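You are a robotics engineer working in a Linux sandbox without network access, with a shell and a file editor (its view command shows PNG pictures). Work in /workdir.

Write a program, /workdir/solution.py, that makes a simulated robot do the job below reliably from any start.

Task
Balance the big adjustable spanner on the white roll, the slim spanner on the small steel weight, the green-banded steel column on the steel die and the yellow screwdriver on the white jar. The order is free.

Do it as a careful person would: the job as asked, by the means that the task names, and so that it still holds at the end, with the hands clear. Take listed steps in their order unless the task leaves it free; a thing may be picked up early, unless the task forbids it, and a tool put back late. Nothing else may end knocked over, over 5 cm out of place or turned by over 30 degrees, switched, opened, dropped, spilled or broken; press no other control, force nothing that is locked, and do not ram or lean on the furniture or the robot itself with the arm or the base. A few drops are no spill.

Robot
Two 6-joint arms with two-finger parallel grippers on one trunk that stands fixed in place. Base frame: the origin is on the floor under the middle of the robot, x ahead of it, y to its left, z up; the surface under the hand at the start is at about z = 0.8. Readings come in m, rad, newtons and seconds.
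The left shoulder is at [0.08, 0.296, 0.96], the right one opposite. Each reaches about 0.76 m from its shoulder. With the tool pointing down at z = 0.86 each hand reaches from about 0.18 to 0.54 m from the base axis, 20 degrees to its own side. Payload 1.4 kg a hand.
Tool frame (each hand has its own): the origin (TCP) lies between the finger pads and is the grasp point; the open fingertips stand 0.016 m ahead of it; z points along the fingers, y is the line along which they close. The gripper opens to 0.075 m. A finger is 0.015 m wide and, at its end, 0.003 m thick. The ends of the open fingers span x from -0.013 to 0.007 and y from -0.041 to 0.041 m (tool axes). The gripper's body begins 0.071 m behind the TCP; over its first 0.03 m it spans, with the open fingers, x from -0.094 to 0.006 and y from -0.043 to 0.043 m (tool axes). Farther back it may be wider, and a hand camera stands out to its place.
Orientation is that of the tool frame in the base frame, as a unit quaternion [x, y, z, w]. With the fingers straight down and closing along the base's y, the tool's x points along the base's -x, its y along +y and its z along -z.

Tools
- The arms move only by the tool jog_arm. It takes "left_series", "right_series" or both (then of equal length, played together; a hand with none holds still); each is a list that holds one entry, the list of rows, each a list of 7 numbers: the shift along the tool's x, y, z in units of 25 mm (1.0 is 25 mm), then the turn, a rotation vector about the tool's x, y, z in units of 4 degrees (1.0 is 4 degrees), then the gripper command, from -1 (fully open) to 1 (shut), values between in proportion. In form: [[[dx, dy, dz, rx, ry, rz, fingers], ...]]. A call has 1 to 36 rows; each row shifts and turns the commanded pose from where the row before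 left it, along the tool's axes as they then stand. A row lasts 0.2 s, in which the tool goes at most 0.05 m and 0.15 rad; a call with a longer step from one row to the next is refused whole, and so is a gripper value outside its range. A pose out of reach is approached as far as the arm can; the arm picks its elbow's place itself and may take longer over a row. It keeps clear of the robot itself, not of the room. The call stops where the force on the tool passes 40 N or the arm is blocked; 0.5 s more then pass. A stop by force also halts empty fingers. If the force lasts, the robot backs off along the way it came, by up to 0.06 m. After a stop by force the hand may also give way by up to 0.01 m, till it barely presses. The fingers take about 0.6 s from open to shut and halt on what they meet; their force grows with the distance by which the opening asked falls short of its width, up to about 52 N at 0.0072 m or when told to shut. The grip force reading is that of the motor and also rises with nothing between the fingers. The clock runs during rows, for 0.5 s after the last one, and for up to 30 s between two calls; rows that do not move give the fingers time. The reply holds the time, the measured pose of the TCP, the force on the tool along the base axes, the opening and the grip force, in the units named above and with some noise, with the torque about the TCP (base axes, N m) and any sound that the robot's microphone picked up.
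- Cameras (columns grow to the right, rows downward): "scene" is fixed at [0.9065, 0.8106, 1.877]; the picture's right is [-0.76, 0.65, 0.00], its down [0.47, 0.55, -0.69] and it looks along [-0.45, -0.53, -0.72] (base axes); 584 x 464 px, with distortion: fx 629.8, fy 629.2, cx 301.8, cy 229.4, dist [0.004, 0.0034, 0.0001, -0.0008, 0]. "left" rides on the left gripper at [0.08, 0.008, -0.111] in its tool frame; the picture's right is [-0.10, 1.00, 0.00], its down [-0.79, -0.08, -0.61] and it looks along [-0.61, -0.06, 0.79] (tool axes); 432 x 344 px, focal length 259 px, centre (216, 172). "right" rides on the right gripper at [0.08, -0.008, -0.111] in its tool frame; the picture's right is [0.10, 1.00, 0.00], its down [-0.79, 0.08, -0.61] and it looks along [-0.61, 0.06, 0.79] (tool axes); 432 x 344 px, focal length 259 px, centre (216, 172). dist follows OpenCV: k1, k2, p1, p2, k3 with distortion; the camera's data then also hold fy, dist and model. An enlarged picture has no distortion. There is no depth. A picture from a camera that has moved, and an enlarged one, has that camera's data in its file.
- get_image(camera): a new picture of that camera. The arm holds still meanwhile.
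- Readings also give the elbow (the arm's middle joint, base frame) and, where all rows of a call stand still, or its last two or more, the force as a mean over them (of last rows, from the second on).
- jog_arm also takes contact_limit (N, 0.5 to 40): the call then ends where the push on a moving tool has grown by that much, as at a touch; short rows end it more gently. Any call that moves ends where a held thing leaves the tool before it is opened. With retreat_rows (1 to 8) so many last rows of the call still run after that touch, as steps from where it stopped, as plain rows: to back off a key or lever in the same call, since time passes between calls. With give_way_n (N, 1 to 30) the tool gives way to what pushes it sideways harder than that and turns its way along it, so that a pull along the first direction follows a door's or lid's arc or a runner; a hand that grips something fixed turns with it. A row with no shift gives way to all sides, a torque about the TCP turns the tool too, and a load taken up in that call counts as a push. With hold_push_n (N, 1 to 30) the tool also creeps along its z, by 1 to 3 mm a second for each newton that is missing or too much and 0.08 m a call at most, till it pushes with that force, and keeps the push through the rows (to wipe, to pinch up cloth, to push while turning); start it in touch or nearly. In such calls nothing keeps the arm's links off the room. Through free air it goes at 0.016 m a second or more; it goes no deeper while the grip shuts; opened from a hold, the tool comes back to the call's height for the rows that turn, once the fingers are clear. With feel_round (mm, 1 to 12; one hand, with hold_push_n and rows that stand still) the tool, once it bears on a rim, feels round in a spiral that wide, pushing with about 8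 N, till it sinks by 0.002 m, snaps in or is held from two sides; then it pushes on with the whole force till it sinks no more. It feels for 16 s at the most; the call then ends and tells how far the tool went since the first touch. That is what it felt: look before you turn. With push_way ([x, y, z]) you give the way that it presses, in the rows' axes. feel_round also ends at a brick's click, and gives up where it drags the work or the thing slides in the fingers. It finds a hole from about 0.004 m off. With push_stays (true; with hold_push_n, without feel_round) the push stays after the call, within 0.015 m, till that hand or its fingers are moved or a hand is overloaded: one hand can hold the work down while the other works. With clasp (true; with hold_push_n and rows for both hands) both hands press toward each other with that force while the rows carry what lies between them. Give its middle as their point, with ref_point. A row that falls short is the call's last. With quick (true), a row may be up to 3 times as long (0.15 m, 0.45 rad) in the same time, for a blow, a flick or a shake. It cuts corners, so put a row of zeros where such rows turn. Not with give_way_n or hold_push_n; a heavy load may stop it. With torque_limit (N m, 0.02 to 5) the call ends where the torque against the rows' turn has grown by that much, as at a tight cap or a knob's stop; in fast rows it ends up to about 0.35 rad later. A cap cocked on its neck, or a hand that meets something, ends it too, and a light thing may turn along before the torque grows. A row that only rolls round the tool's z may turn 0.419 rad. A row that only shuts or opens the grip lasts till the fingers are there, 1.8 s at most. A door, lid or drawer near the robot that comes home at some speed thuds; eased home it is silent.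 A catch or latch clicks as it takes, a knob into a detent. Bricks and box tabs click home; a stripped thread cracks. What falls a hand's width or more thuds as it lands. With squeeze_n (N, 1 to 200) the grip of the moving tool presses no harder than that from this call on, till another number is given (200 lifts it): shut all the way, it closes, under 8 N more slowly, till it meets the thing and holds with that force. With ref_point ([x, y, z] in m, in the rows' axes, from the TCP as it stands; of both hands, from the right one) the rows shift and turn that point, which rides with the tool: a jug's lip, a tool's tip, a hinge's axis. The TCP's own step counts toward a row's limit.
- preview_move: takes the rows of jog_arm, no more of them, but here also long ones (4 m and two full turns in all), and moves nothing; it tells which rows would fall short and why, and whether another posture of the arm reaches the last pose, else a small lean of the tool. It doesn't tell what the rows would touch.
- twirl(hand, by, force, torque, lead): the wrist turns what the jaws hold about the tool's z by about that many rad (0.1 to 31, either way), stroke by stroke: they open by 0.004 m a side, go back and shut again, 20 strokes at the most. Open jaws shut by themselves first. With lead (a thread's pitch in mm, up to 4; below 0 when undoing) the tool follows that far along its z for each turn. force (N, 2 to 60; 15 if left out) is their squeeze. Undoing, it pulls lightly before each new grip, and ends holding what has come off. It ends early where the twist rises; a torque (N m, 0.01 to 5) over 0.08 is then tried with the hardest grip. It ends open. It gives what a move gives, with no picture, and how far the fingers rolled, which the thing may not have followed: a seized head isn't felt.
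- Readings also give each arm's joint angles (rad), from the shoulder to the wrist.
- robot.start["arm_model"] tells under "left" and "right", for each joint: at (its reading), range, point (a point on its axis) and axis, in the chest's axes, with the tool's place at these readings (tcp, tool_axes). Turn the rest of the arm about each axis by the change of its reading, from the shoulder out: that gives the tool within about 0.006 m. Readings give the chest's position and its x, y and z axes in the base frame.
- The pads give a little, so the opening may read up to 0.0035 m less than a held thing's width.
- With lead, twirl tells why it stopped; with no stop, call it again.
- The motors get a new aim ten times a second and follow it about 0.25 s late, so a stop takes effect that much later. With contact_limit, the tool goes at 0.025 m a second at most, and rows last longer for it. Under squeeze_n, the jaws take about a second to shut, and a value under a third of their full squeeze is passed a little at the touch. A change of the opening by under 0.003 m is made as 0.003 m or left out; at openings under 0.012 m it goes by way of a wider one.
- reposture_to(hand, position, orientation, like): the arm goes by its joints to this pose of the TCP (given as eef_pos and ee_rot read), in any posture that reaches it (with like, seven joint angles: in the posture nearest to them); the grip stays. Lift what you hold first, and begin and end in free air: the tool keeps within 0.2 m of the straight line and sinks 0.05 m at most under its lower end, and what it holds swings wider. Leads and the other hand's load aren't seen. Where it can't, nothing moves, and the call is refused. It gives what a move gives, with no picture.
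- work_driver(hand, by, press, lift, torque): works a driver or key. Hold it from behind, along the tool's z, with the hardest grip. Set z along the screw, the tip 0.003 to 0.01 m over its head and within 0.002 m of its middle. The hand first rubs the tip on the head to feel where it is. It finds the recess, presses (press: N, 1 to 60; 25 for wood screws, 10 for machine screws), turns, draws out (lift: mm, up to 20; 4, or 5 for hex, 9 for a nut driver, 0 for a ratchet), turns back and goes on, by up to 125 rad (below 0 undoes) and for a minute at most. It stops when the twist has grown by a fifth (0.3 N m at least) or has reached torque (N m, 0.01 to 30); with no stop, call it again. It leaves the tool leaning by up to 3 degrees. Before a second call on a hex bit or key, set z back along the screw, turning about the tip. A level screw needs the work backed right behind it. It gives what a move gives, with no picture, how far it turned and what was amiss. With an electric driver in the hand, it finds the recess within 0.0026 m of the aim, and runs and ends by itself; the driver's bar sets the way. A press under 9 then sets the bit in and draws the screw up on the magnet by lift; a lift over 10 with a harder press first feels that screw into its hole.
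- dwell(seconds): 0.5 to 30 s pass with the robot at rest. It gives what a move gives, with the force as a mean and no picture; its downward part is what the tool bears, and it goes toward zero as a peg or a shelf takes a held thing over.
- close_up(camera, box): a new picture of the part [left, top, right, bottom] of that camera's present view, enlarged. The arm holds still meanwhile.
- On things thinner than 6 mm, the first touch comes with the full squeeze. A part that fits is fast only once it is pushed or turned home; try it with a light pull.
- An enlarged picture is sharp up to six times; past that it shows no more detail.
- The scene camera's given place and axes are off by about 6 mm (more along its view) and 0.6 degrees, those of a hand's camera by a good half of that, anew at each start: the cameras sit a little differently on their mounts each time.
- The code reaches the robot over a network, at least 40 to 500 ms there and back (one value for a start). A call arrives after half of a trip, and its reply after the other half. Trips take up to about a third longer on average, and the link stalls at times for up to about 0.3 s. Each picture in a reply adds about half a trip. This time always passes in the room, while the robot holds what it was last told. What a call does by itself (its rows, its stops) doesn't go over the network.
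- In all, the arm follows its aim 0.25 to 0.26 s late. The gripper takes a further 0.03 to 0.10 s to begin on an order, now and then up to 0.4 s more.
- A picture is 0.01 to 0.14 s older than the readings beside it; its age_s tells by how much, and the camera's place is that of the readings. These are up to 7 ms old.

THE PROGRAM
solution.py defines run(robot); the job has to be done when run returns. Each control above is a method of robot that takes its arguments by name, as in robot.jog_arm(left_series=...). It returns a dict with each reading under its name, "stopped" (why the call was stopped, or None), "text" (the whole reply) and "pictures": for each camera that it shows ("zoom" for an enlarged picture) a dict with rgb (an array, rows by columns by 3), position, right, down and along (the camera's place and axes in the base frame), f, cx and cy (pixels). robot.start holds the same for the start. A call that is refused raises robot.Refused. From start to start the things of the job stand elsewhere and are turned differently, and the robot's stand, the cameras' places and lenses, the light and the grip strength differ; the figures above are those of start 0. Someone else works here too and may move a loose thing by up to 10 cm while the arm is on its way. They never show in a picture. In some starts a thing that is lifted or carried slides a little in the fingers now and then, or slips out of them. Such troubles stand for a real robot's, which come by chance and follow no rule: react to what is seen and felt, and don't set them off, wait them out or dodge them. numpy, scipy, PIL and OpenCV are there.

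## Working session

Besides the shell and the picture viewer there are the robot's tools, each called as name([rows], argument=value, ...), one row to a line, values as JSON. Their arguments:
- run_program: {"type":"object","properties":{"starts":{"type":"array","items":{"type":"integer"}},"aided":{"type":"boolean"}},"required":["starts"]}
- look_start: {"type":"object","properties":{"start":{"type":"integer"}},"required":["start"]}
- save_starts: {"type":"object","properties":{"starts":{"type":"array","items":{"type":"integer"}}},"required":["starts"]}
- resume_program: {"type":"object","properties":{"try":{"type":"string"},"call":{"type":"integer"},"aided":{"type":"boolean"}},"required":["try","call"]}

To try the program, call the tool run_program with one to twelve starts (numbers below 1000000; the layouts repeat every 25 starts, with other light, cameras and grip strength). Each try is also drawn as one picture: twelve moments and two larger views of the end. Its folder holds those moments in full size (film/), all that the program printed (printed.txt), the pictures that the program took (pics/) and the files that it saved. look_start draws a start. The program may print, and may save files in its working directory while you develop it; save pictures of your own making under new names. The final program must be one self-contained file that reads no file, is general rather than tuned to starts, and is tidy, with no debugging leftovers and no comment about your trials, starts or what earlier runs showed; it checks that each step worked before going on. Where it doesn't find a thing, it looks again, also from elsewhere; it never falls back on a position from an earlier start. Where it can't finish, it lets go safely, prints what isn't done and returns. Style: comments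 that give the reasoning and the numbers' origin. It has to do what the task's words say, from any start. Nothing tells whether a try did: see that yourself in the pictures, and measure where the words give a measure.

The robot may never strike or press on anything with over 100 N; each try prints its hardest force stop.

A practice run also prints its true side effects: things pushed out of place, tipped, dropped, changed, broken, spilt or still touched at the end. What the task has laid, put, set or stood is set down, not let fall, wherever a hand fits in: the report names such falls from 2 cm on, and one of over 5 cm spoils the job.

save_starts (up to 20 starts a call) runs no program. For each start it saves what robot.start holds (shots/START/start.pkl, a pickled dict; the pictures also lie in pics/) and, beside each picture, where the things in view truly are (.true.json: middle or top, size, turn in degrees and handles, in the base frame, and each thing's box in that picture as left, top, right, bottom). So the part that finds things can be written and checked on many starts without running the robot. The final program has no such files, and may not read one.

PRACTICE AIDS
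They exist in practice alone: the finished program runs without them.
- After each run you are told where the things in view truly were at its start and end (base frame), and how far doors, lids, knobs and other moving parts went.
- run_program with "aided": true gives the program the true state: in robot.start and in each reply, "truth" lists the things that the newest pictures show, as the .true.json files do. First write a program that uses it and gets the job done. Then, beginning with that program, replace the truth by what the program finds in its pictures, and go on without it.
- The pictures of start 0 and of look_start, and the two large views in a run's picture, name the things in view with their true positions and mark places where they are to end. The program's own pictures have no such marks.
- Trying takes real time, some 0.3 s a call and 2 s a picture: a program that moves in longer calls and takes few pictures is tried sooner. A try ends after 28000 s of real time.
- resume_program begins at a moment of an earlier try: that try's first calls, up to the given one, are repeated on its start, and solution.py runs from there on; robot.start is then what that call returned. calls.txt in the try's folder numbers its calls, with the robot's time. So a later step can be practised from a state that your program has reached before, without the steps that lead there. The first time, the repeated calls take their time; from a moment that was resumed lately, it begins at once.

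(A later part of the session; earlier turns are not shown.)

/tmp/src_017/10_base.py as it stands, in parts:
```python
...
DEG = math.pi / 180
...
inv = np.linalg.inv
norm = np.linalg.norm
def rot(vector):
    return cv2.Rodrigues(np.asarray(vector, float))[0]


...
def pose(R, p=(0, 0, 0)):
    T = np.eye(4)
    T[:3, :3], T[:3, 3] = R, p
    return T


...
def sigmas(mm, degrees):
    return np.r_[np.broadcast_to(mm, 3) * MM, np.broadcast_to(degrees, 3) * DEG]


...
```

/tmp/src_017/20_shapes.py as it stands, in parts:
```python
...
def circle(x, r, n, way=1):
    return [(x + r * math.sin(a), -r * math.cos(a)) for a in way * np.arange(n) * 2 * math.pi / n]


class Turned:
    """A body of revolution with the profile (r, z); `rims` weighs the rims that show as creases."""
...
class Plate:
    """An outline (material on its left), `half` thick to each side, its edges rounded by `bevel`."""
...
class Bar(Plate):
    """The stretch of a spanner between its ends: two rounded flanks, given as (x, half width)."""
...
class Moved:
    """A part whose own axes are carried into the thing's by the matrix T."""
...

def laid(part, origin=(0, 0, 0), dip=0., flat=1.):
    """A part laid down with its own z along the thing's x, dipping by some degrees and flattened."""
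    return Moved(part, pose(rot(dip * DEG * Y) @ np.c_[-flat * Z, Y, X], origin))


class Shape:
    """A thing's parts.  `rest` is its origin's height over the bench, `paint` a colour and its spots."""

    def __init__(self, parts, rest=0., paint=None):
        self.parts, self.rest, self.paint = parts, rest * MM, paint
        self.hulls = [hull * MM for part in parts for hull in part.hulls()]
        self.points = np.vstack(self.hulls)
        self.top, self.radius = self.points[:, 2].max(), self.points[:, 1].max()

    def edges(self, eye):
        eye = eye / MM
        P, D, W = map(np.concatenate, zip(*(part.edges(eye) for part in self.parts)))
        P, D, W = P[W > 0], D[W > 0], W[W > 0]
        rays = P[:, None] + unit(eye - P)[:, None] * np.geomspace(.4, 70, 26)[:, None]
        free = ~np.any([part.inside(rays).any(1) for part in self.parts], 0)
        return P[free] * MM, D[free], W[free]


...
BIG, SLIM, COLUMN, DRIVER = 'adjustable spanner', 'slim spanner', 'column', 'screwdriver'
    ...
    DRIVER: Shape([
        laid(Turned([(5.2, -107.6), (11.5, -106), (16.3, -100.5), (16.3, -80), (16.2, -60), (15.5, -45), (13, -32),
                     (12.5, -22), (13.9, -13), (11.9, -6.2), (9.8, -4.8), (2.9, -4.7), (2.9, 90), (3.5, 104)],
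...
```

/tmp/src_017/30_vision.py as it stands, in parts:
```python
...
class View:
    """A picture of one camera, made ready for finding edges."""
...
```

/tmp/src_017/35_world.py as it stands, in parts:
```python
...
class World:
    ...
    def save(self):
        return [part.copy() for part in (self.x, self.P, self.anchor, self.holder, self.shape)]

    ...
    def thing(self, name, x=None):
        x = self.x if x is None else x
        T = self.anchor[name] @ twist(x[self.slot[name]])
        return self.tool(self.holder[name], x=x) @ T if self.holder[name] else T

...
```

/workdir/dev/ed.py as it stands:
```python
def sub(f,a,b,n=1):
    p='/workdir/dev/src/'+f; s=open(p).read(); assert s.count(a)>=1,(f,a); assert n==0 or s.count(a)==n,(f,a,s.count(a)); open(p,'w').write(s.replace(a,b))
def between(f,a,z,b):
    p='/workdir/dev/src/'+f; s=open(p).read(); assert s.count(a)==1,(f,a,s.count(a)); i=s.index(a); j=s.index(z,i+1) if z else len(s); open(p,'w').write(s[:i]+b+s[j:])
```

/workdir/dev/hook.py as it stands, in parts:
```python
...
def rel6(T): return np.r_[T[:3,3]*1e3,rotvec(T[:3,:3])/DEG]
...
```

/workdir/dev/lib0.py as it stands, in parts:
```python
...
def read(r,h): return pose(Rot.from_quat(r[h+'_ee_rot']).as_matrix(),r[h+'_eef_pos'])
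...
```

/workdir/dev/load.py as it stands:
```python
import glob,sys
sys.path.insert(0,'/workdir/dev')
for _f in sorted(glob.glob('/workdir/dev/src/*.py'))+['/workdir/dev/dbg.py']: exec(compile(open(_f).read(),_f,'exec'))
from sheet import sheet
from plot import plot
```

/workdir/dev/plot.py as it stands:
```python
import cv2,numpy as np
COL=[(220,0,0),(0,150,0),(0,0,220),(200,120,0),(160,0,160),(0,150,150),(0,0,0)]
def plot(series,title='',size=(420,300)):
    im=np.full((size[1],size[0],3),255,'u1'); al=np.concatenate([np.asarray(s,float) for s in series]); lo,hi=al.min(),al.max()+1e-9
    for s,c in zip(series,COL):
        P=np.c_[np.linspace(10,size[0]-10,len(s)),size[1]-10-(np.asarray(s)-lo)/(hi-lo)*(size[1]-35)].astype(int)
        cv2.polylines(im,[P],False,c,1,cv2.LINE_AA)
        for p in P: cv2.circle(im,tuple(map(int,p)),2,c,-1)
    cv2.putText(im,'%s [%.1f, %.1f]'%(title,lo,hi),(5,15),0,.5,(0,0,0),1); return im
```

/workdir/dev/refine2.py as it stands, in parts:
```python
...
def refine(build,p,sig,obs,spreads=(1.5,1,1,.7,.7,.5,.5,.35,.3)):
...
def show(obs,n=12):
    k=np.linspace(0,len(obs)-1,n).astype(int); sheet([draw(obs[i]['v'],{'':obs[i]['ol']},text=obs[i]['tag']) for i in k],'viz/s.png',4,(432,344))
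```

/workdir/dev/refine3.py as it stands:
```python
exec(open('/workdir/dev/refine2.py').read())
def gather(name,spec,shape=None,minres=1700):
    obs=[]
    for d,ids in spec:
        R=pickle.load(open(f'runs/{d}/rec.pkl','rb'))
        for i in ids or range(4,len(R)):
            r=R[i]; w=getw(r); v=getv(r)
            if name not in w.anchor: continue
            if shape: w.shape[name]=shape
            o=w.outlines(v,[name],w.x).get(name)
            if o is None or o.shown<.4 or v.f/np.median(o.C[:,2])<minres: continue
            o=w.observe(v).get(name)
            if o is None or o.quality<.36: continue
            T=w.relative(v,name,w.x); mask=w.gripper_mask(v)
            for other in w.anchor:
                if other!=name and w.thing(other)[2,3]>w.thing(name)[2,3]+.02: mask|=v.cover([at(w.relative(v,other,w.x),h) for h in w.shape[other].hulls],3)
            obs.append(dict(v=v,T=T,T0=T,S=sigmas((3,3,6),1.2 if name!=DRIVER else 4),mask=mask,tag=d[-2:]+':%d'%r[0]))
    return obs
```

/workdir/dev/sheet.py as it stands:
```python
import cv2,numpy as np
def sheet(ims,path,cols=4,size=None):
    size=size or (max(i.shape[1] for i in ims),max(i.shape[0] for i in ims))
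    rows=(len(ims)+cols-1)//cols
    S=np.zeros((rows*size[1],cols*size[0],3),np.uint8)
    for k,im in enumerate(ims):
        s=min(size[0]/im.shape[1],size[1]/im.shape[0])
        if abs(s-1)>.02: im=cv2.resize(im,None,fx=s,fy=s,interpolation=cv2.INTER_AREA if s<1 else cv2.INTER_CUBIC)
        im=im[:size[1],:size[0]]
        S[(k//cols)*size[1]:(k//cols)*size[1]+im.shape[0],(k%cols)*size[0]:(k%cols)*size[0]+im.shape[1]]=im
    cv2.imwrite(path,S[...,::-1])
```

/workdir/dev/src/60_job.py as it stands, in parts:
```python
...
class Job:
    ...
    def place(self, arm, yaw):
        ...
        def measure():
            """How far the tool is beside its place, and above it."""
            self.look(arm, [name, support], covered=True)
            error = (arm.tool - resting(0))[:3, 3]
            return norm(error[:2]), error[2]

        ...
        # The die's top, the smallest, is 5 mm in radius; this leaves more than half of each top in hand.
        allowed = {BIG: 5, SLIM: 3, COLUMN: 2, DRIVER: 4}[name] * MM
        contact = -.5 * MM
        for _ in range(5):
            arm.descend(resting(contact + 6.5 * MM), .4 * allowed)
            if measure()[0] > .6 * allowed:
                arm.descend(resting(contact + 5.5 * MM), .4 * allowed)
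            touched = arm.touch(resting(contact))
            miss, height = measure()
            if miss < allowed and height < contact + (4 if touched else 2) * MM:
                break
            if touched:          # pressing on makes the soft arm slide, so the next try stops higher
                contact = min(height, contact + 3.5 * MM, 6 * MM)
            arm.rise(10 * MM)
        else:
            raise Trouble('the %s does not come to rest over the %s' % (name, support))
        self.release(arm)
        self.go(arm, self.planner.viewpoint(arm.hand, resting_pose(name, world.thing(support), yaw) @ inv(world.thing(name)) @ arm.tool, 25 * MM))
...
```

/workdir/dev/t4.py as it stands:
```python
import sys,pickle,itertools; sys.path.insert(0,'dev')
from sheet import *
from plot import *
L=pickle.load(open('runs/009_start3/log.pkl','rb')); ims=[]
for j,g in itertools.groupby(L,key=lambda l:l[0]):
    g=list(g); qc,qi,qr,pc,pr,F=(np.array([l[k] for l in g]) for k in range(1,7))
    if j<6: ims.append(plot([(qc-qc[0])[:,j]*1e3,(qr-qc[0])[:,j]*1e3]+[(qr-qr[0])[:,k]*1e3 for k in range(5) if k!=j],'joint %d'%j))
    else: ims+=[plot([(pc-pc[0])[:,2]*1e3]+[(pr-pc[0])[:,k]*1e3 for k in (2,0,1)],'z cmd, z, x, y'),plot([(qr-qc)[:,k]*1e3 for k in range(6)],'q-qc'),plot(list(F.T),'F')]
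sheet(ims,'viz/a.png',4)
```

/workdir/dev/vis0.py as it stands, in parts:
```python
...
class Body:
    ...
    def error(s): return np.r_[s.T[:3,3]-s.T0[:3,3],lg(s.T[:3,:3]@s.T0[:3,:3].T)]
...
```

View /workdir/viz/s.png

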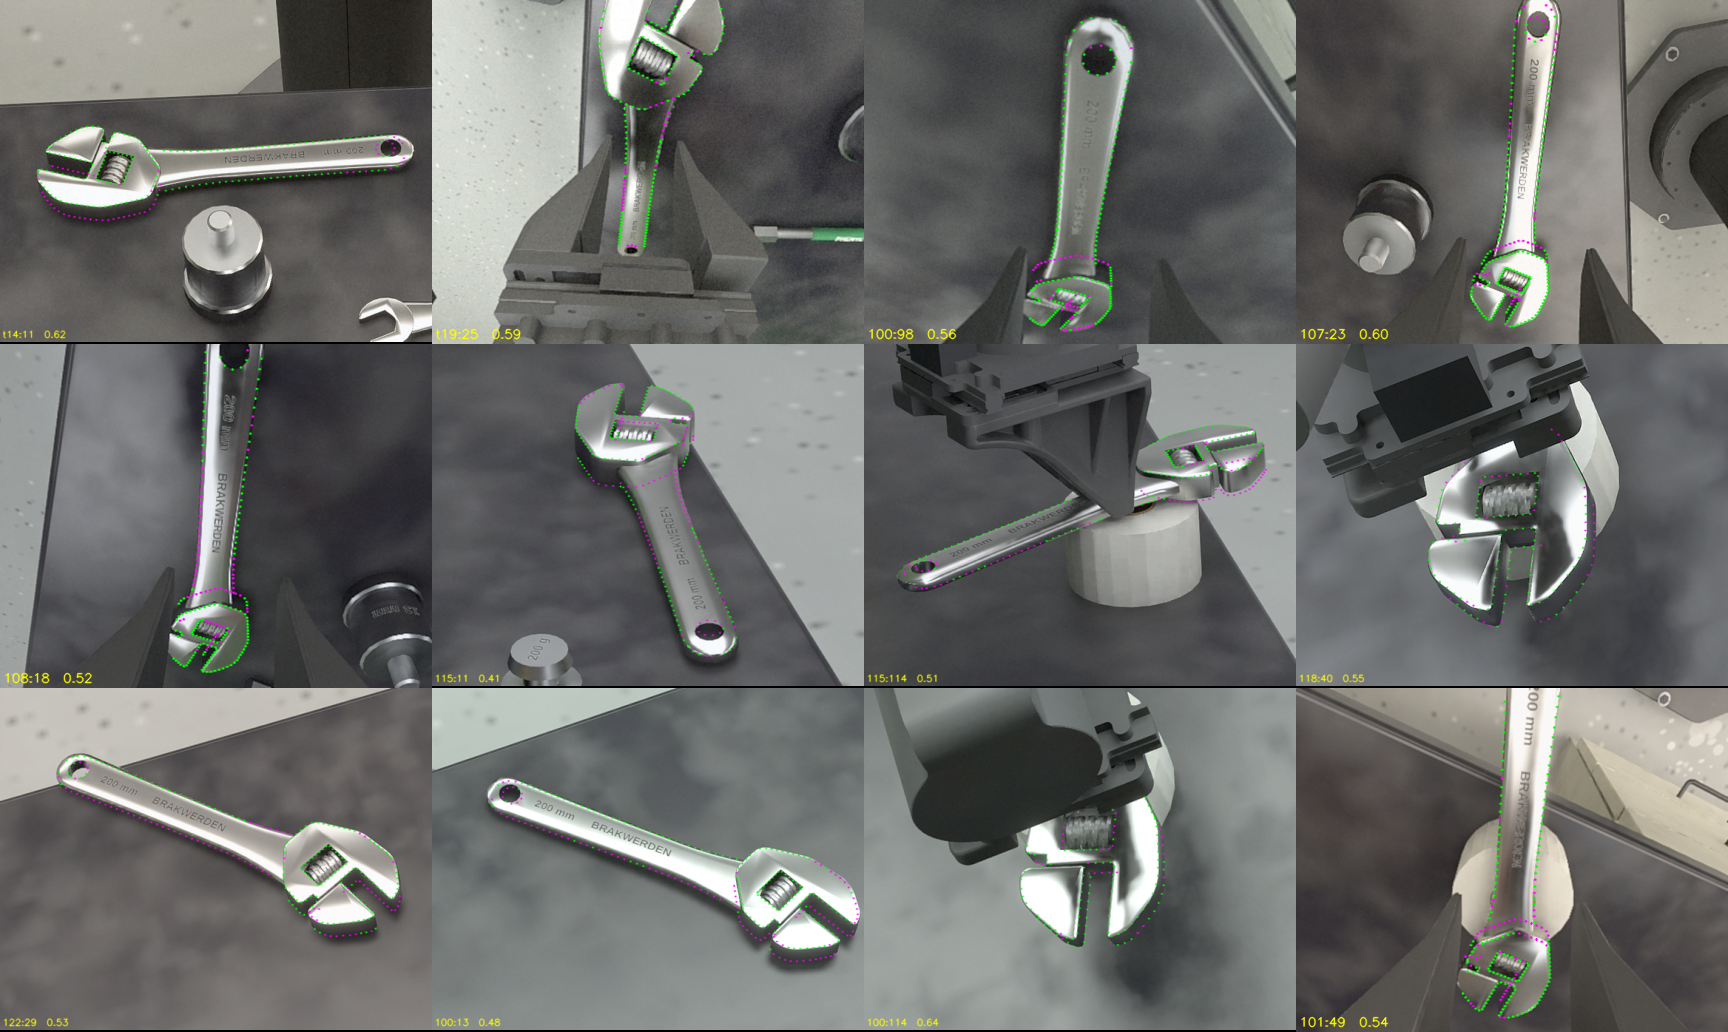

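```bash
cd /workdir; cat > /tmp/t3.py <<'EOF'
exec(open('/workdir/dev/refine3.py').read())
obs=pickle.load(open('/tmp/big.pkl','rb'))
for o in obs: o['v']=View(*o['v'])
obs=[o for o in obs if o['v'].camera=='scene']+[o for o in obs if o['v'].camera!='scene'][::2]
HEAD=np.array([(42, -11.4), (46.4, -18.7), (57.8, -23.8), (60.2, -22.8), (62.4, -16.6), (66.6, -18.1),
               (64.9, -24.8), (66.3, -28), (73.1, -29.5), (78.8, -28.4), (87.9, -23.4), (96.6, -17),
               (96.9, -14.2), (71.1, -4.6), (75, 6.1), (101, -3.4), (101.7, 1.9), (99.1, 7.5), (93.3, 15.5),
               (87.5, 19.7), (76, 23.1), (66.1, 25.1), (54.5, 23.5), (43.1, 21.5), (40, 18.7), (36.6, 9.6),
               (34.8, 2.8)])
WIN=np.array([(55.6, 11.9), (69.8, 6.7), (63.1, -11.4), (48.9, -6.2)])
class Tap(Plate):
    def __init__(s,o,h,h1,step):
        super().__init__(o,h,step); s.h1=h1
    def edges(s,eye):
        P,D,W=super().edges(eye); P=P.copy(); P[:,2]*=np.interp(P[:,0],(72,101),(1,s.h1/s.half)); return P,D,W
def build(p):
    hh,h1,hx,hr,hz,bz,bev,x0,w0,x1,w1,x2,w2,w3,w4,w5,w6,wz=p[:18]
    return Shape([Tap(HEAD+p[18:18+54].reshape(-1,2),hh,h1,3),Plate(WIN+p[72:].reshape(-1,2),wz,hole=True),
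        Bar([(x0,w0),(x1,w1),(x2,w2),(-39,w3),(4,w4),(19,w5),(34,w6)],bz,bev),Plate(circle(hx,hr,10,-1),hz,hole=True)],rest=7.5)
p=np.r_[6.9,6.9,-91.5,5.5,3.7,3.7,3,-102.5,2.6,-99.3,8.2,-92,10.6,9.7,9.7,10.6,12.5,6.9,np.zeros(62)]
sig=np.r_[1,2,2,1,1,.7,.5,2,1,2,1,2,1,1,1,1,1,1,np.ones(62)*.6]
print(len(obs)); p=refine(build,p,sig,obs,(1.5,1,1,.7,.5,.35,.3,.3)); np.set_printoptions(precision=1)
print(p[:18]); print((HEAD+p[18:72].reshape(-1,2)).round(1).tolist()); print((WIN+p[72:].reshape(-1,2)).round(1).tolist())
print(sorted(round(float(o['ol'].quality),2) for o in obs))
print('shift',np.mean([rel6(inv(o['T0'])@o['T']) for o in obs],0))
show(obs,12); np.save('/tmp/bigp.npy',p)
EOF
time python /tmp/t3.py
```

```text
49
1.5 q 0.766; 1 q 0.738; 1 q 0.741; 0.7 q 0.703; 0.5 q 0.672; 0.35 q 0.653; 0.3 q 0.654; 0.3 q 0.655; 
[   6.9    7.   -92.7    5.9    4.5    4.3    3.4 -104.5    3.   -99.8    9.1  -94.4   10.7    9.7    9.6   10.2   12.3    7.4]
[[42.4, -11.2], [46.8, -18.4], [57.7, -23.5], [59.9, -22.5], [62.5, -16.0], [66.9, -17.9], [64.6, -24.7], [66.3, -27.7], [73.2, -29.2], [78.5, -28.1], [87.9, -22.9], [96.4, -16.7], [97.0, -13.7], [70.9, -4.0], [75.0, 6.8], [101.4, -2.9], [101.9, 2.5], [99.8, 7.6], [93.7, 16.1], [88.0, 20.5], [76.2, 23.9], [66.5, 26.0], [54.4, 24.1], [42.8, 22.2], [39.6, 19.0], [36.2, 9.7], [34.6, 2.9]]
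[[55.4, 12.7], [69.7, 7.4], [63.0, -11.0], [48.6, -5.6]]
[0.52, 0.56, 0.57, 0.59, 0.59, 0.59, 0.59, 0.6, 0.6, 0.6, 0.61, 0.62, 0.63, 0.63, 0.64, 0.64, 0.64, 0.64, 0.65, 0.65, 0.65, 0.66, 0.66, 0.66, 0.66, 0.66, 0.66, 0.67, 0.67, 0.67, 0.67, 0.67, 0.68, 0.68, 0.68, 0.68, 0.68, 0.69, 0.7, 0.7, 0.7, 0.7, 0.7, 0.71, 0.72, 0.72, 0.72, 0.75, 0.75]
shift [-0.  -0.9  1.3  0.1 -0.4 -0.4]
real	0m31.613s
user	0m59.412s
sys	0m0.263s
```

View /workdir/viz/s.png

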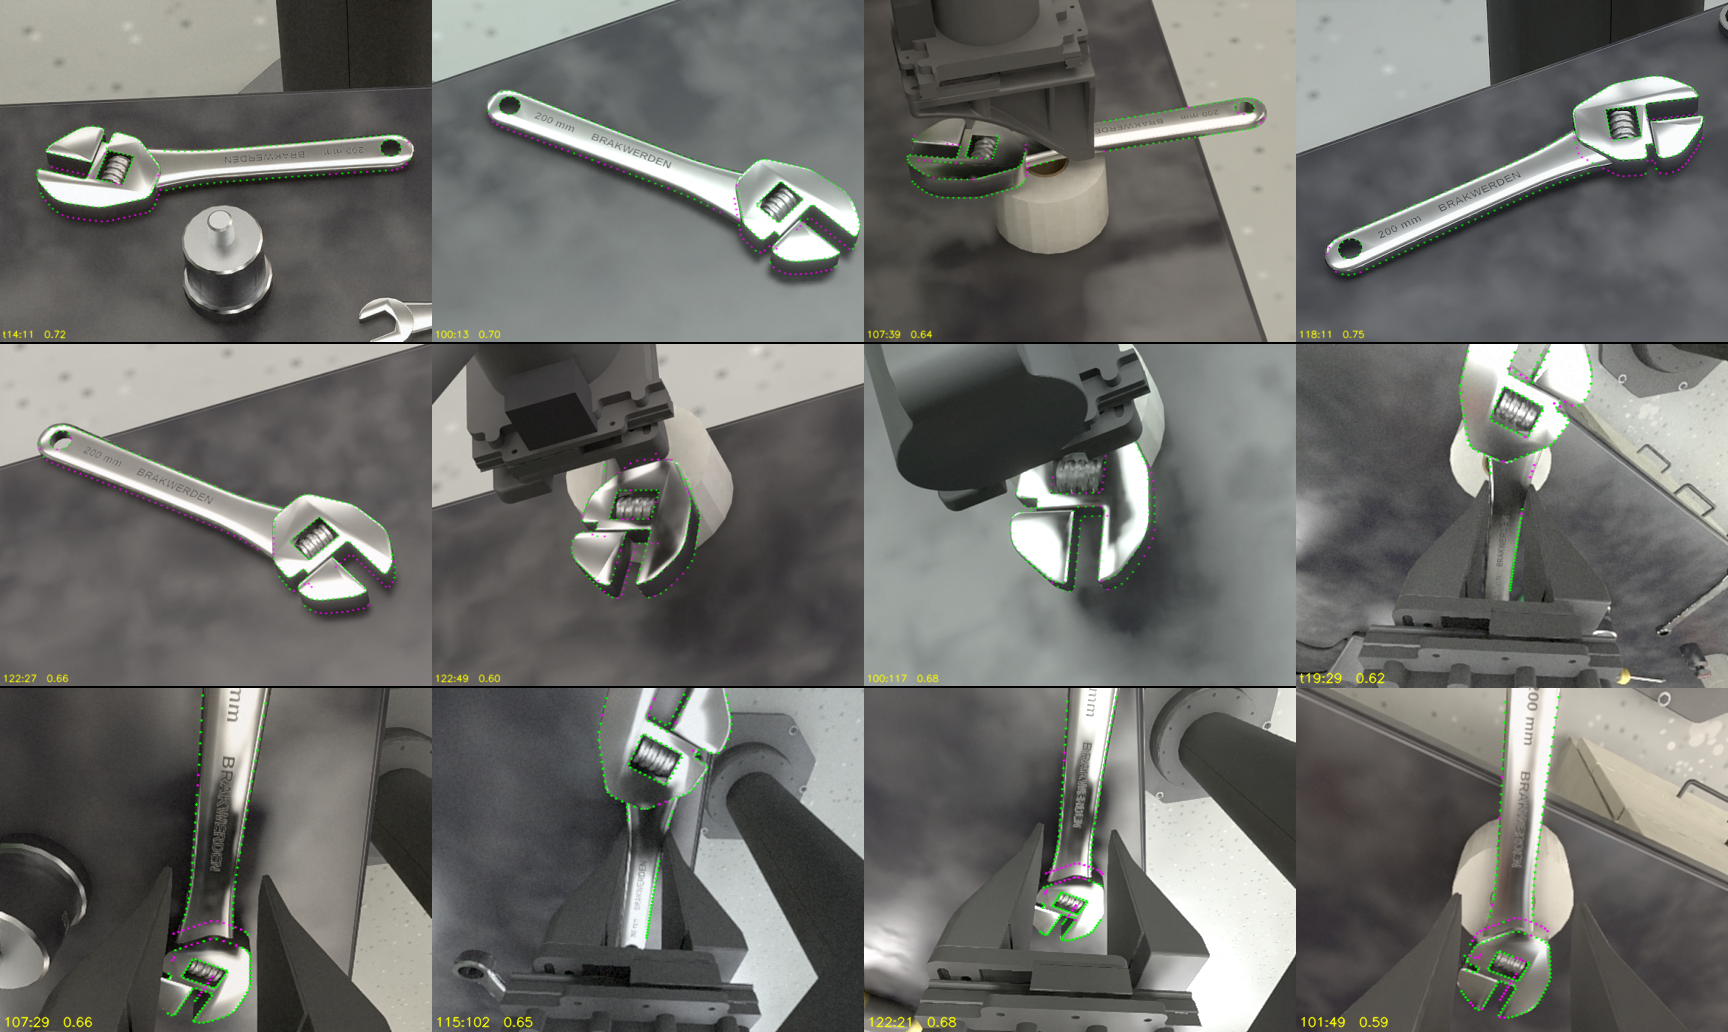

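```bash
cd /workdir; python - <<'EOF'
import json,glob
d=json.load(open(glob.glob('shots/3/pics/*scene*.true.json')[0])); d=d if isinstance(d,list) else d['things']
for t in d:
    if 'spanner' in t['name'] or 'screwdriver' in t['name']: print(t)
EOF
python - <<'EOF'
s=open('/tmp/t3.py').read()
s=s.replace("sig=np.r_[1,2,2,","p=np.load('/tmp/bigp.npy'); k=1.005; p[[2,7,9,11]]*=k; p[18:72]=((HEAD+p[18:72].reshape(-1,2))*k-HEAD).ravel(); p[72:]=((WIN+p[72:].reshape(-1,2))*k-WIN).ravel(); p[[0,1,17]]=7.4\nsig=np.r_[.1,.1,2,").replace("(1.5,1,1,.7,.5,.35,.3,.3)","(1,.7,.5,.5,.35,.3,.3,.3)").replace("bigp.npy',p)","bigp2.npy',p)")
s+="\nfor c in (1,0): print(c,np.mean([rel6(inv(o['T0'])@o['T']) for o in obs if (o['v'].camera=='scene')==c],0))"
open('/tmp/t4.py','w').write(s)
EOF
python /tmp/t4.py
```

```text
{'name': 'adjustable spanner', 'centre': [0.366, -0.04, 0.808], 'size': [0.208, 0.056, 0.015], 'yaw': -72.0, 'tilt': 0, 'foot_top_z': [0.8, 0.815], 'handles': [[0.355, -0.004, 0.805]], 'box': [160, 209, 266, 250]}
{'name': 'spanner', 'centre': [0.36, 0.167, 0.804], 'size': [0.174, 0.03, 0.009], 'yaw': -127.0, 'tilt': 1, 'foot_top_z': [0.798, 0.809], 'handles': [[0.359, 0.167, 0.804]], 'box': [284, 247, 322, 325]}
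{'name': 'flat screwdriver', 'centre': [0.544, 0.247, 0.815], 'size': [0.214, 0.034, 0.031], 'yaw': -90.0, 'tilt': 0, 'foot_top_z': [0.8, 0.831], 'handles': [[0.544, 0.307, 0.815]], 'box': [216, 346, 332, 434]}
49
1 q 0.737; 0.7 q 0.708; 0.5 q 0.678; 0.5 q 0.679; 0.35 q 0.659; 0.3 q 0.657; 0.3 q 0.658; 0.3 q 0.659; 
[   7.3    7.4  -93.1    6.     4.6    4.4    3.6 -105.4    3.1 -100.7    9.2  -95.5   10.7    9.8    9.7   10.4   12.4    7.8]
[[42.8, -11.2], [47.2, -18.4], [58.0, -23.4], [60.1, -22.5], [62.9, -15.9], [67.3, -17.9], [64.9, -24.8], [66.8, -27.7], [73.5, -29.1], [78.7, -28.1], [88.3, -22.7], [96.7, -16.8], [97.5, -13.5], [71.3, -3.8], [75.3, 7.0], [101.9, -2.7], [102.2, 3.0], [100.4, 7.4], [94.1, 16.3], [88.5, 20.7], [76.6, 24.1], [67.0, 26.3], [54.7, 24.3], [42.9, 22.4], [39.8, 19.2], [36.4, 9.8], [34.8, 3.0]]
[[55.7, 12.9], [70.0, 7.6], [63.3, -10.8], [48.9, -5.5]]
[0.52, 0.57, 0.57, 0.58, 0.58, 0.59, 0.59, 0.59, 0.6, 0.6, 0.61, 0.62, 0.62, 0.63, 0.63, 0.64, 0.64, 0.64, 0.65, 0.65, 0.66, 0.66, 0.66, 0.66, 0.66, 0.67, 0.67, 0.67, 0.67, 0.67, 0.68, 0.68, 0.68, 0.68, 0.68, 0.69, 0.69, 0.7, 0.7, 0.71, 0.72, 0.72, 0.72, 0.73, 0.73, 0.74, 0.74, 0.76, 0.77]
shift [-0.1 -0.5 -0.9  0.2 -0.5 -0.5]
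1 [-0.5 -0.7 -0.3  0.3 -0.7 -0.5]
0 [ 0.4 -0.2 -1.8  0.1 -0.2 -0.4]
```

```bash
cd /workdir; cat > /tmp/e2.py <<'EOF'
exec(open('/workdir/dev/ed.py').read())
between('20_shapes.py',"        Plate([(42, -11.4)","    SLIM: Shape([",'''        Plate([(42.8, -11.2), (47.2, -18.4), (58, -23.4), (60.1, -22.5), (62.9, -15.9), (67.3, -17.9),
               (64.9, -24.8), (66.8, -27.7), (73.5, -29.1), (78.7, -28.1), (88.3, -22.7), (96.7, -16.8),
               (97.5, -13.5), (71.3, -3.8), (75.3, 7), (101.9, -2.7), (102.2, 3), (100.4, 7.4), (94.1, 16.3),
               (88.5, 20.7), (76.6, 24.1), (67, 26.3), (54.7, 24.3), (42.9, 22.4), (39.8, 19.2), (36.4, 9.8),
               (34.8, 3)], 7.3, 3),
        Plate([(55.7, 12.9), (70, 7.6), (63.3, -10.8), (48.9, -5.5)], 7.6, hole=True),
        Bar([(-105.4, 3.1), (-100.7, 9.2), (-95.5, 10.7), (-39, 9.8), (4, 9.7), (19, 10.4), (34, 12.4)], 4.4, 3.6),
        Plate(circle(-93.1, 6, 10, -1), 4.5, hole=True)], rest=7.5),
''')
EOF
python /tmp/e2.py; sed 's/BIG/DRIVER/g; s/big.pkl/drv.pkl/' /tmp/t2.py > /tmp/t5.py; time python /tmp/t5.py
```

```text
016_start14 11 7 3
016_start19 11 9 6
017_start100 14 13 6
017_start107 14 13 1
017_start108 18 12 6
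017_start115 17 15 5
017_start118 9 9 6
017_start122 9 6 3
018_start100 14 13 6
018_start101 17 17 5
59
real	0m27.902s
user	0m51.814s
sys	0m1.200s
```

View /workdir/viz/s.png

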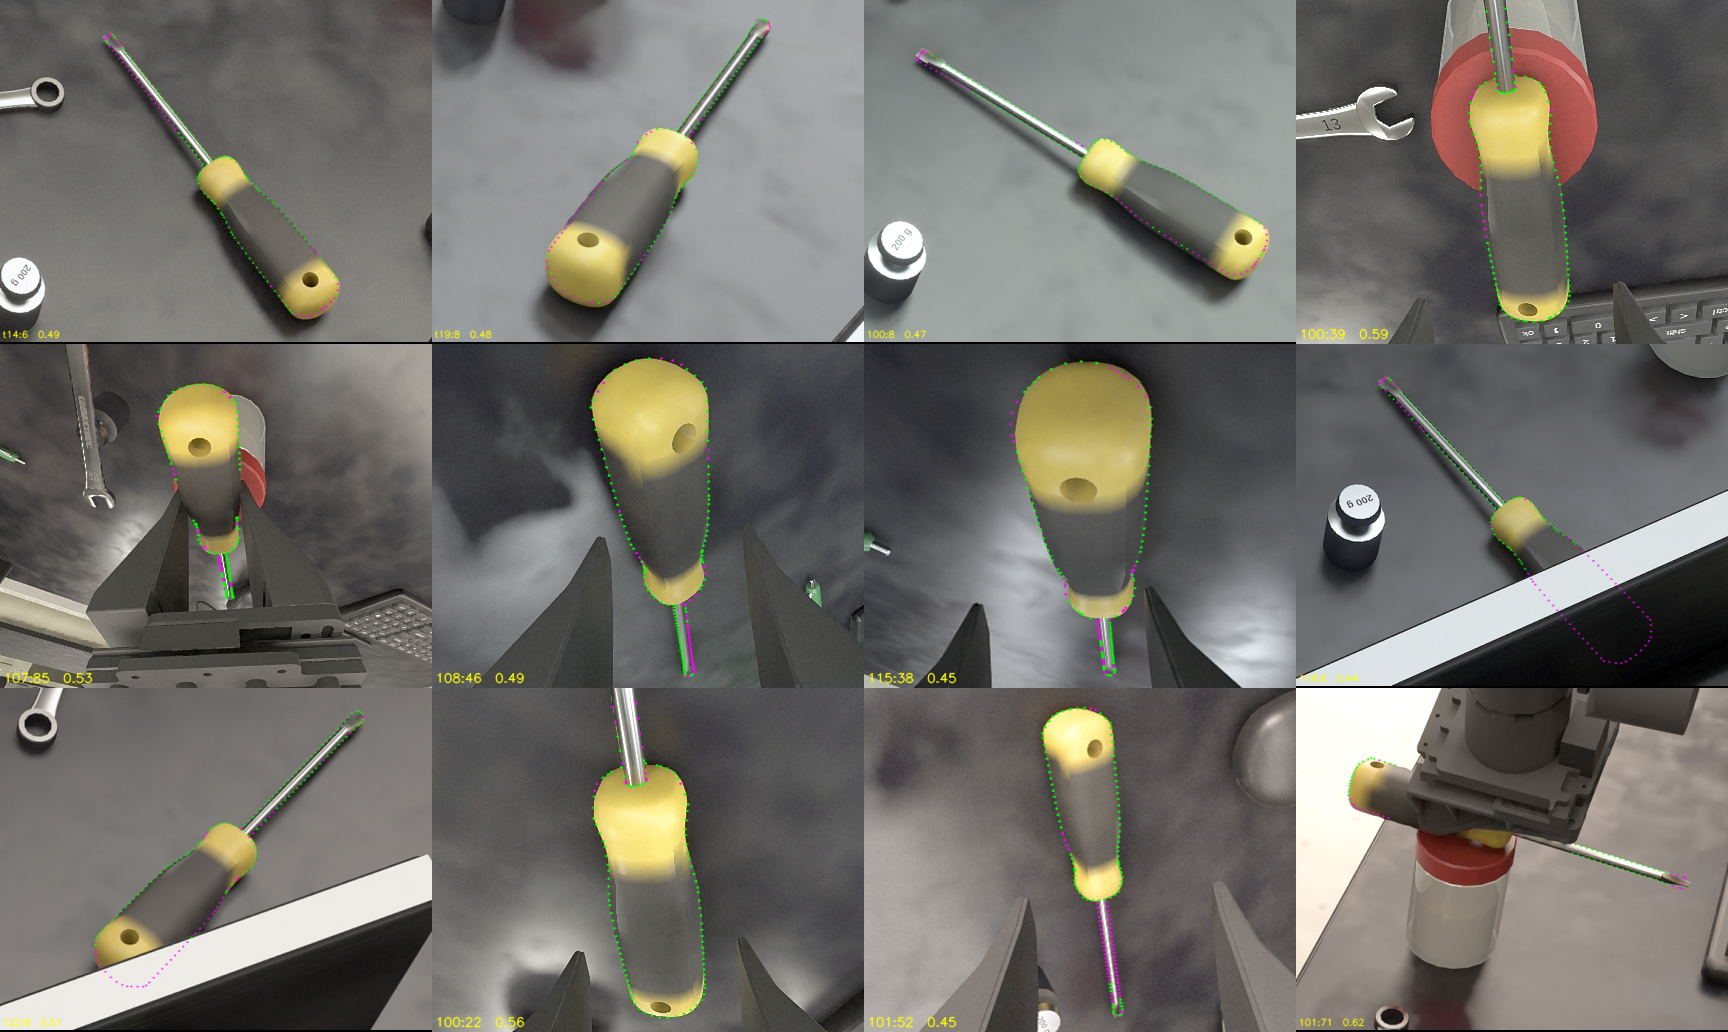

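```bash
cd /workdir; cat > /tmp/t6.py <<'EOF'
exec(open('/workdir/dev/refine3.py').read())
obs=pickle.load(open('/tmp/drv.pkl','rb'))
for o in obs: o['v']=View(*o['v']); o['S']=sigmas((3,3,3),(1.5,1,1.5))
PR=np.array([(5.2, -107.6), (11.5, -106), (14.5,-103.5), (16.3, -99), (16.3, -80), (16.2, -60), (15.5, -45), (13, -32),
                     (12.5, -22), (13.9, -13), (13.3,-9), (11.9, -6.2), (9.8, -4.8), (2.9, -4.7), (2.9, 90), (3.5, 104)])
def build(p):
    pr=PR+p[3:].reshape(-1,2); pr[:,1]=np.maximum.accumulate(pr[:,1]); pr[13,1]=pr[12,1]+.1
    return Shape([laid(Turned(pr,{13:.5},3.5),p[0]*Z,dip=p[1],flat=p[2])],rest=15.5)
p=np.r_[-3.5,3.5,.94,np.zeros(32)]; sig=np.r_[.5,.3,.03,np.ones(32)*.7]
print(len(obs)); p=refine(build,p,sig,obs,(.3,1.5,1,1,.7,.5,.35,.3,.3)); np.set_printoptions(precision=2)
print(p[:3]); print((PR+p[3:].reshape(-1,2)).round(1).tolist())
print(sorted(round(float(o['ol'].quality),2) for o in obs))
for c in (1,0): print(c,np.mean([rel6(inv(o['T0'])@o['T']) for o in obs if (o['v'].camera=='scene')==c],0))
show(obs,12)
EOF
time python /tmp/t6.py
```

```text
59
0.3 q 0.525; 1.5 q 0.743; 1 q 0.721; 1 q 0.725; 0.7 q 0.681; 0.5 q 0.633; 0.35 q 0.603; 0.3 q 0.605; 0.3 q 0.605; 
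[-3.65  3.3   1.03]
[[5.3, -108.4], [11.8, -106.3], [14.8, -103.7], [16.7, -99.7], [16.6, -80.0], [16.5, -59.9], [15.8, -45.1], [13.2, -31.7], [12.4, -22.2], [13.7, -12.9], [13.4, -9.1], [11.8, -6.2], [9.4, -4.6], [2.4, -4.7], [2.5, 90.0], [3.1, 105.4]]
[0.37, 0.41, 0.43, 0.47, 0.47, 0.48, 0.51, 0.51, 0.52, 0.53, 0.53, 0.54, 0.54, 0.55, 0.55, 0.55, 0.56, 0.56, 0.56, 0.57, 0.57, 0.57, 0.58, 0.58, 0.58, 0.58, 0.59, 0.59, 0.59, 0.6, 0.6, 0.6, 0.61, 0.61, 0.61, 0.61, 0.63, 0.64, 0.64, 0.65, 0.65, 0.65, 0.66, 0.66, 0.67, 0.67, 0.68, 0.7, 0.7, 0.71, 0.71, 0.72, 0.72, 0.73, 0.73, 0.77, 0.77, 0.77, 0.77]
1 [-0.54  0.49  1.41 -0.07 -0.08  0.27]
0 [ 0.78  0.01 -1.56 -0.06 -0.45  0.02]
real	0m50.872s
user	0m50.770s
sys	0m0.280s
```

View /workdir/viz/s.png

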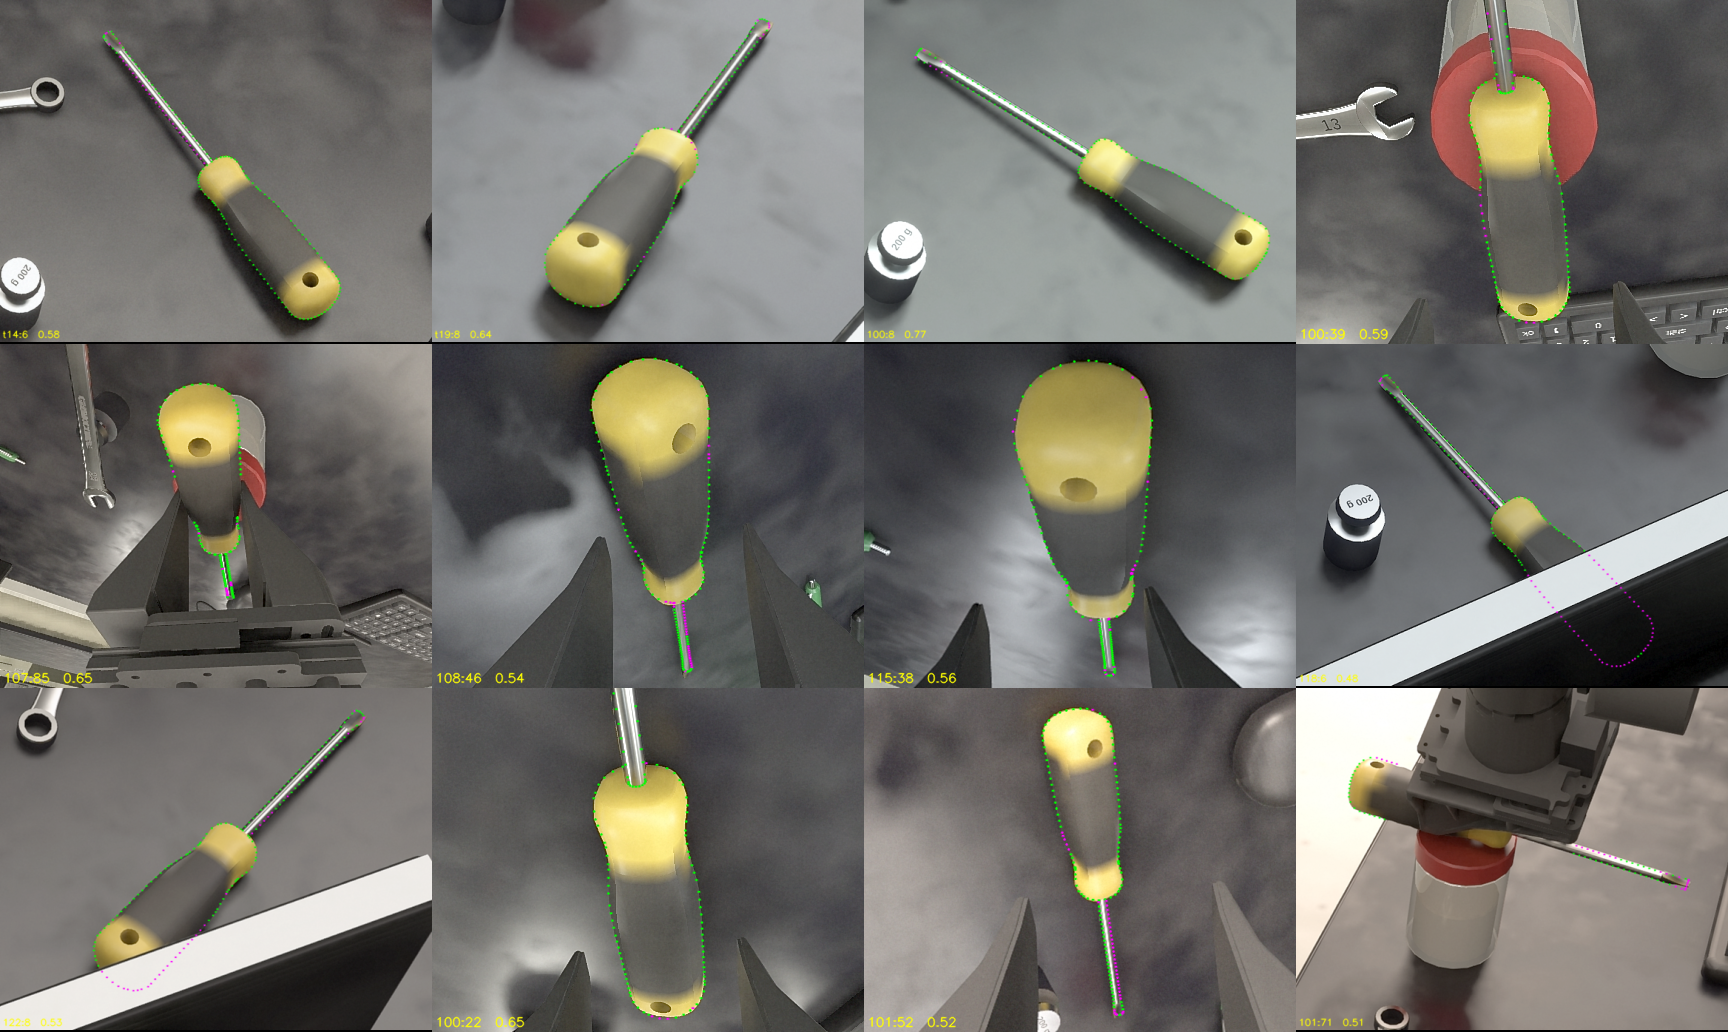

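```bash
cd /workdir; cat > /tmp/e3.py <<'EOF'
exec(open('/workdir/dev/ed.py').read())
between('20_shapes.py',"        laid(Turned([(5.2, -107.6)","        rest=15.5",'''        laid(Turned([(5.3, -108.4), (11.8, -106.3), (14.8, -103.7), (16.7, -99.7), (16.5, -60), (15.8, -45),
                     (13.2, -31.7), (12.4, -22.2), (13.7, -12.9), (13.4, -9.1), (11.8, -6.2), (9.4, -4.7),
                     (2.5, -4.6), (2.5, 90), (3.1, 105.4)], {12: .5}, 3.5), -3.6 * Z, dip=3.3)],
''')
between('20_shapes.py','def laid(','class Shape:','''def laid(part, origin=(0, 0, 0), dip=0.):
    """A part laid down with its own z along the thing's x, dipping by some degrees."""
    return Moved(part, pose(rot(dip * DEG * Y) @ np.c_[-Z, Y, X], origin))


''')
sub('60_job.py','''            """How far the tool is beside its place, and above it."""''','''            """How far the tool is beside its place, above it, and off the level."""''')
sub('60_job.py',"return norm(error[:2]), error[2]","return norm(error[:2]), error[2], abs(world.thing(name)[2, 0])")
sub('60_job.py',"miss, height = measure()","miss, height, slope = measure()")
sub('60_job.py',"if miss < allowed and height <","if miss < allowed and slope < 5 * DEG and height <")
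EOF
python /tmp/e3.py; cat dev/t10.py; grep -h 'MOVE scre' runs/01[5678]*/log.txt
```

```text
exec(open('dev/load.py').read())
import json
def desc(m):
    g=m.hold.grasp; z=g[:3,2]; fl=int(g[0,0]>0); return '%s %s f%d g%3d l%3d t%3d %.1f%s'%(m.name[:3],m.hold.hand[0],fl,at(g,PAD)[0]*1e3,round(math.asin(z[0])/DEG*(-1)**fl),round(math.atan2(z[1],-z[2])/DEG),m.cost,'' if m.final else ' RELAY %s'%(m.end[:2,3]*1e3))
for s in map(int,sys.argv[1:]):
    st=pickle.load(open(f'shots/{s}/start.pkl','rb')); w=World(st); tr={}
    for f in glob.glob(f'shots/{s}/pics/*.true.json'):
        d=json.load(open(f)); tr.update(true_poses({'truth':d if isinstance(d,list) else d['things']}))
    p=Planner(w)
    for n,T in tr.items(): w.put(n,T,sigmas(1,1)); p.note_free_ground(n)
    t=time.time(); todo=list(SUPPORT); out=[]
    while todo and len(out)<6:
        m=p.next_move(todo)
        if m is None: out.append('NONE'); break
        out.append(desc(m)); w.put(m.name,m.end,sigmas(1,1))
        if m.final: todo.remove(m.name)
    print('%2d %.0fs'%(s,time.time()-t),' | '.join(out),flush=True)
[93] * MOVE scre left f1 g-50 l20 t0 0.5
[94] * MOVE scre left f1 g-50 l20 t-10 1.8
[98] * MOVE scre left f1 g-50 l25 t0 0.7
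[97] * MOVE scre left f1 g-50 l35 t-20 2.8
[22] * MOVE scre left f1 g-50 l20 t0 0.5
[191] * MOVE scre left f0 g-50 l10 t-10 4.0
[91] * MOVE scre left f0 g-50 l15 t28 2.7
[55] * MOVE scre left f0 g-50 l30 t-20 4.7
[187] * MOVE scre left f1 g-50 l40 t20 4.3
[137] * MOVE scre left f1 g-50 l35 t-20 2.8
[22] * MOVE scre left f1 g-50 l20 t0 0.5
[136] * MOVE scre left f0 g-50 l0 t20 1.3
```

```bash
cd /workdir; export OMP_NUM_THREADS=1 OPENBLAS_NUM_THREADS=1; (python dev/t10.py $(seq 0 24) > /tmp/p28.txt) & sed "s/^import json/import json; HANDLING[DRIVER].tilts=np.array([0,-10,10,-20,20])*DEG/" dev/t10.py > /tmp/t10b.py; python /tmp/t10b.py $(seq 0 24) > /tmp/p20.txt; wait; cat /tmp/p28.txt; echo; diff <(cut -c1-2,7- /tmp/p28.txt | sed 's/  */ /g; s/ s / /') <(cut -c1-2,7- /tmp/p20.txt| sed 's/  */ /g; s/ s / /') | grep '^>'
```

```text
 0 5s scr l f1 g-50 l 20 t  0 0.5 | sli l f1 g-13 l -5 t  0 0.6 | col r f0 g 18 l 40 t  0 3.5 | adj r f0 g  4 l 25 t  0 0.7
 1 5s adj r f0 g  4 l  0 t  0 0.1 | scr l f0 g-50 l 10 t 10 0.7 | sli l f0 g 28 l -5 t  0 0.2 | col r f0 g 18 l 40 t  0 3.5
 2 7s adj r f0 g  4 l 10 t  0 0.6 | scr l f1 g-50 l  5 t-20 2.2 | sli l f0 g 28 l  0 t  0 0.0 | col r f1 g-18 l 40 t  0 4.7
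 3 7s adj r f1 g 12 l  0 t  0 0.0 | sli l f1 g-14 l 30 t  0 1.0 | scr l f1 g-50 l  5 t  0 0.1 | col r f1 g-18 l 35 t -8 3.4
 4 5s adj r f1 g 11 l 30 t  0 1.4 | sli r f0 g 28 l  5 t  0 0.1 | scr r f1 g-50 l 35 t 10 2.1 | col r f1 g-18 l 10 t  0 0.1
 5 6s adj r f0 g  4 l 15 t  0 0.3 | sli r f1 g-13 l  0 t  0 0.2 | scr l f1 g-50 l  5 t 10 0.7 | col r f0 g 18 l  5 t  8 1.0
 6 6s adj r f1 g 12 l  0 t  0 0.0 | sli l f0 g 28 l 15 t  0 0.2 | scr l f0 g-50 l 10 t  0 1.2 | col r f0 g 18 l 20 t  8 1.3
 7 5s adj r f0 g  4 l  0 t  0 0.0 | sli r f0 g 27 l 35 t  0 1.5 | scr l f0 g-50 l 10 t-10 5.0 | col r f1 g-18 l 15 t -8 0.9
 8 5s adj r f0 g  4 l 10 t  0 0.1 | scr l f0 g-50 l 15 t 28 2.7 | sli r f0 g 28 l 20 t  0 0.5 | col r f0 g 18 l 20 t  0 0.4
 9 9s adj r f0 g  4 l  0 t  0 0.0 | sli l f1 g-14 l 15 t  0 0.4 | scr l f0 g-50 l  0 t  0 0.1 | col r f0 g 18 l 30 t  0 1.6
10 8s adj r f0 g  4 l  5 t  0 0.1 | sli l f0 g 28 l  0 t  0 0.0 | scr l f1 g-50 l  5 t-10 0.5 | col r f1 g-18 l  5 t  0 0.1
11 5s adj r f0 g  4 l 10 t  0 0.1 | sli l f1 g-14 l 30 t  0 1.3 | scr l f0 g-50 l -5 t 10 0.6 | col l f0 g 18 l 40 t -8 2.6
12 6s adj r f1 g 12 l  0 t  0 0.0 | scr l f1 g-50 l 20 t  0 0.6 | sli l f1 g-14 l 30 t  0 1.0 | col r f0 g 18 l 20 t -8 1.3
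13 8s adj r f0 g  4 l 15 t  0 0.3 | sli r f1 g-14 l 15 t  0 0.2 | scr r f0 g-50 l 35 t  0 1.5 | col r f0 g 18 l 10 t  0 0.1
14 4s adj r f1 g 12 l  5 t  0 1.4 | scr l f1 g-50 l 30 t  0 1.1 | sli l f0 g-17 l 35 t  0 3.7 | col r f1 g-18 l 35 t  0 1.7
15 6s scr l f0 g-50 l 20 t-28 4.5 | sli r f1 g-13 l  0 t  0 0.2 | col r f0 g 18 l 35 t  0 1.4 | adj r f1 g 12 l  0 t  0 0.0
16 5s adj r f0 g  4 l  0 t  0 0.0 | scr r f0 g-50 l  0 t-20 1.4 | sli r f1 g-14 l 25 t  0 0.7 | col r f0 g 18 l 25 t  0 0.9
17 5s adj r f0 g  4 l  0 t  0 0.0 | scr l f1 g-50 l 25 t  0 0.7 | sli l f0 g 28 l  0 t  0 0.0 | col r f1 g-18 l 30 t  0 2.1
18 4s adj r f1 g 12 l  5 t  0 0.0 | sli r f0 g 28 l 25 t  0 0.7 | scr l f1 g-50 l 40 t 20 3.7 | col r f1 g-18 l 20 t  0 0.9
19 6s adj r f1 g 12 l  0 t  0 0.0 | scr l f1 g-50 l 35 t-20 2.8 | sli l f1 g-14 l 20 t  0 0.8 | col r f0 g 18 l 15 t  0 0.3
20 7s adj r f1 g 12 l  0 t  0 0.0 | sli l f0 g 28 l 20 t  0 0.5 | scr l f0 g-50 l 15 t  0 0.3 | col r f1 g-18 l 25 t  0 0.8
21 5s adj r f1 g 11 l 25 t  0 0.7 | scr l f1 g-50 l 20 t-10 1.5 | sli l f1 g-13 l  0 t  0 0.0 | col r f1 g-18 l 35 t  0 1.6
22 5s adj r f0 g  4 l  0 t  0 0.0 | sli l f1 g-14 l 35 t  0 1.4 | scr l f1 g-50 l 40 t-10 2.3 | col r f1 g-18 l -5 t  0 1.9
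23 7s adj r f1 g 12 l  0 t  0 0.0 | sli l f0 g 28 l 25 t  0 0.8 | scr l f1 g-50 l  0 t  0 2.6 | col r f0 g 18 l  0 t  0 0.9
24 4s adj r f0 g  4 l  0 t  0 0.0 | sli l f1 g-14 l 40 t  0 1.8 | scr l f0 g-50 l 20 t  0 0.6 | col r f0 g 18 l 10 t  0 0.2

>  8adj r f0 g 4 l 10 t 0 0.1 | sli r f0 g 28 l 20 t 0 0.5 | col r f0 g 18 l 20 t 0 0.4 | scr r f1 g-50 l 40 t 20 5.5 RELAY [480. 90.] | scr l f0 g-50 l 10 t 0 0.2
> 15scr l f0 g-50 l 30 t-20 5.0 | sli r f1 g-13 l 0 t 0 0.2 | col r f0 g 18 l 35 t 0 1.4 | adj r f1 g 12 l 0 t 0 0.0
```

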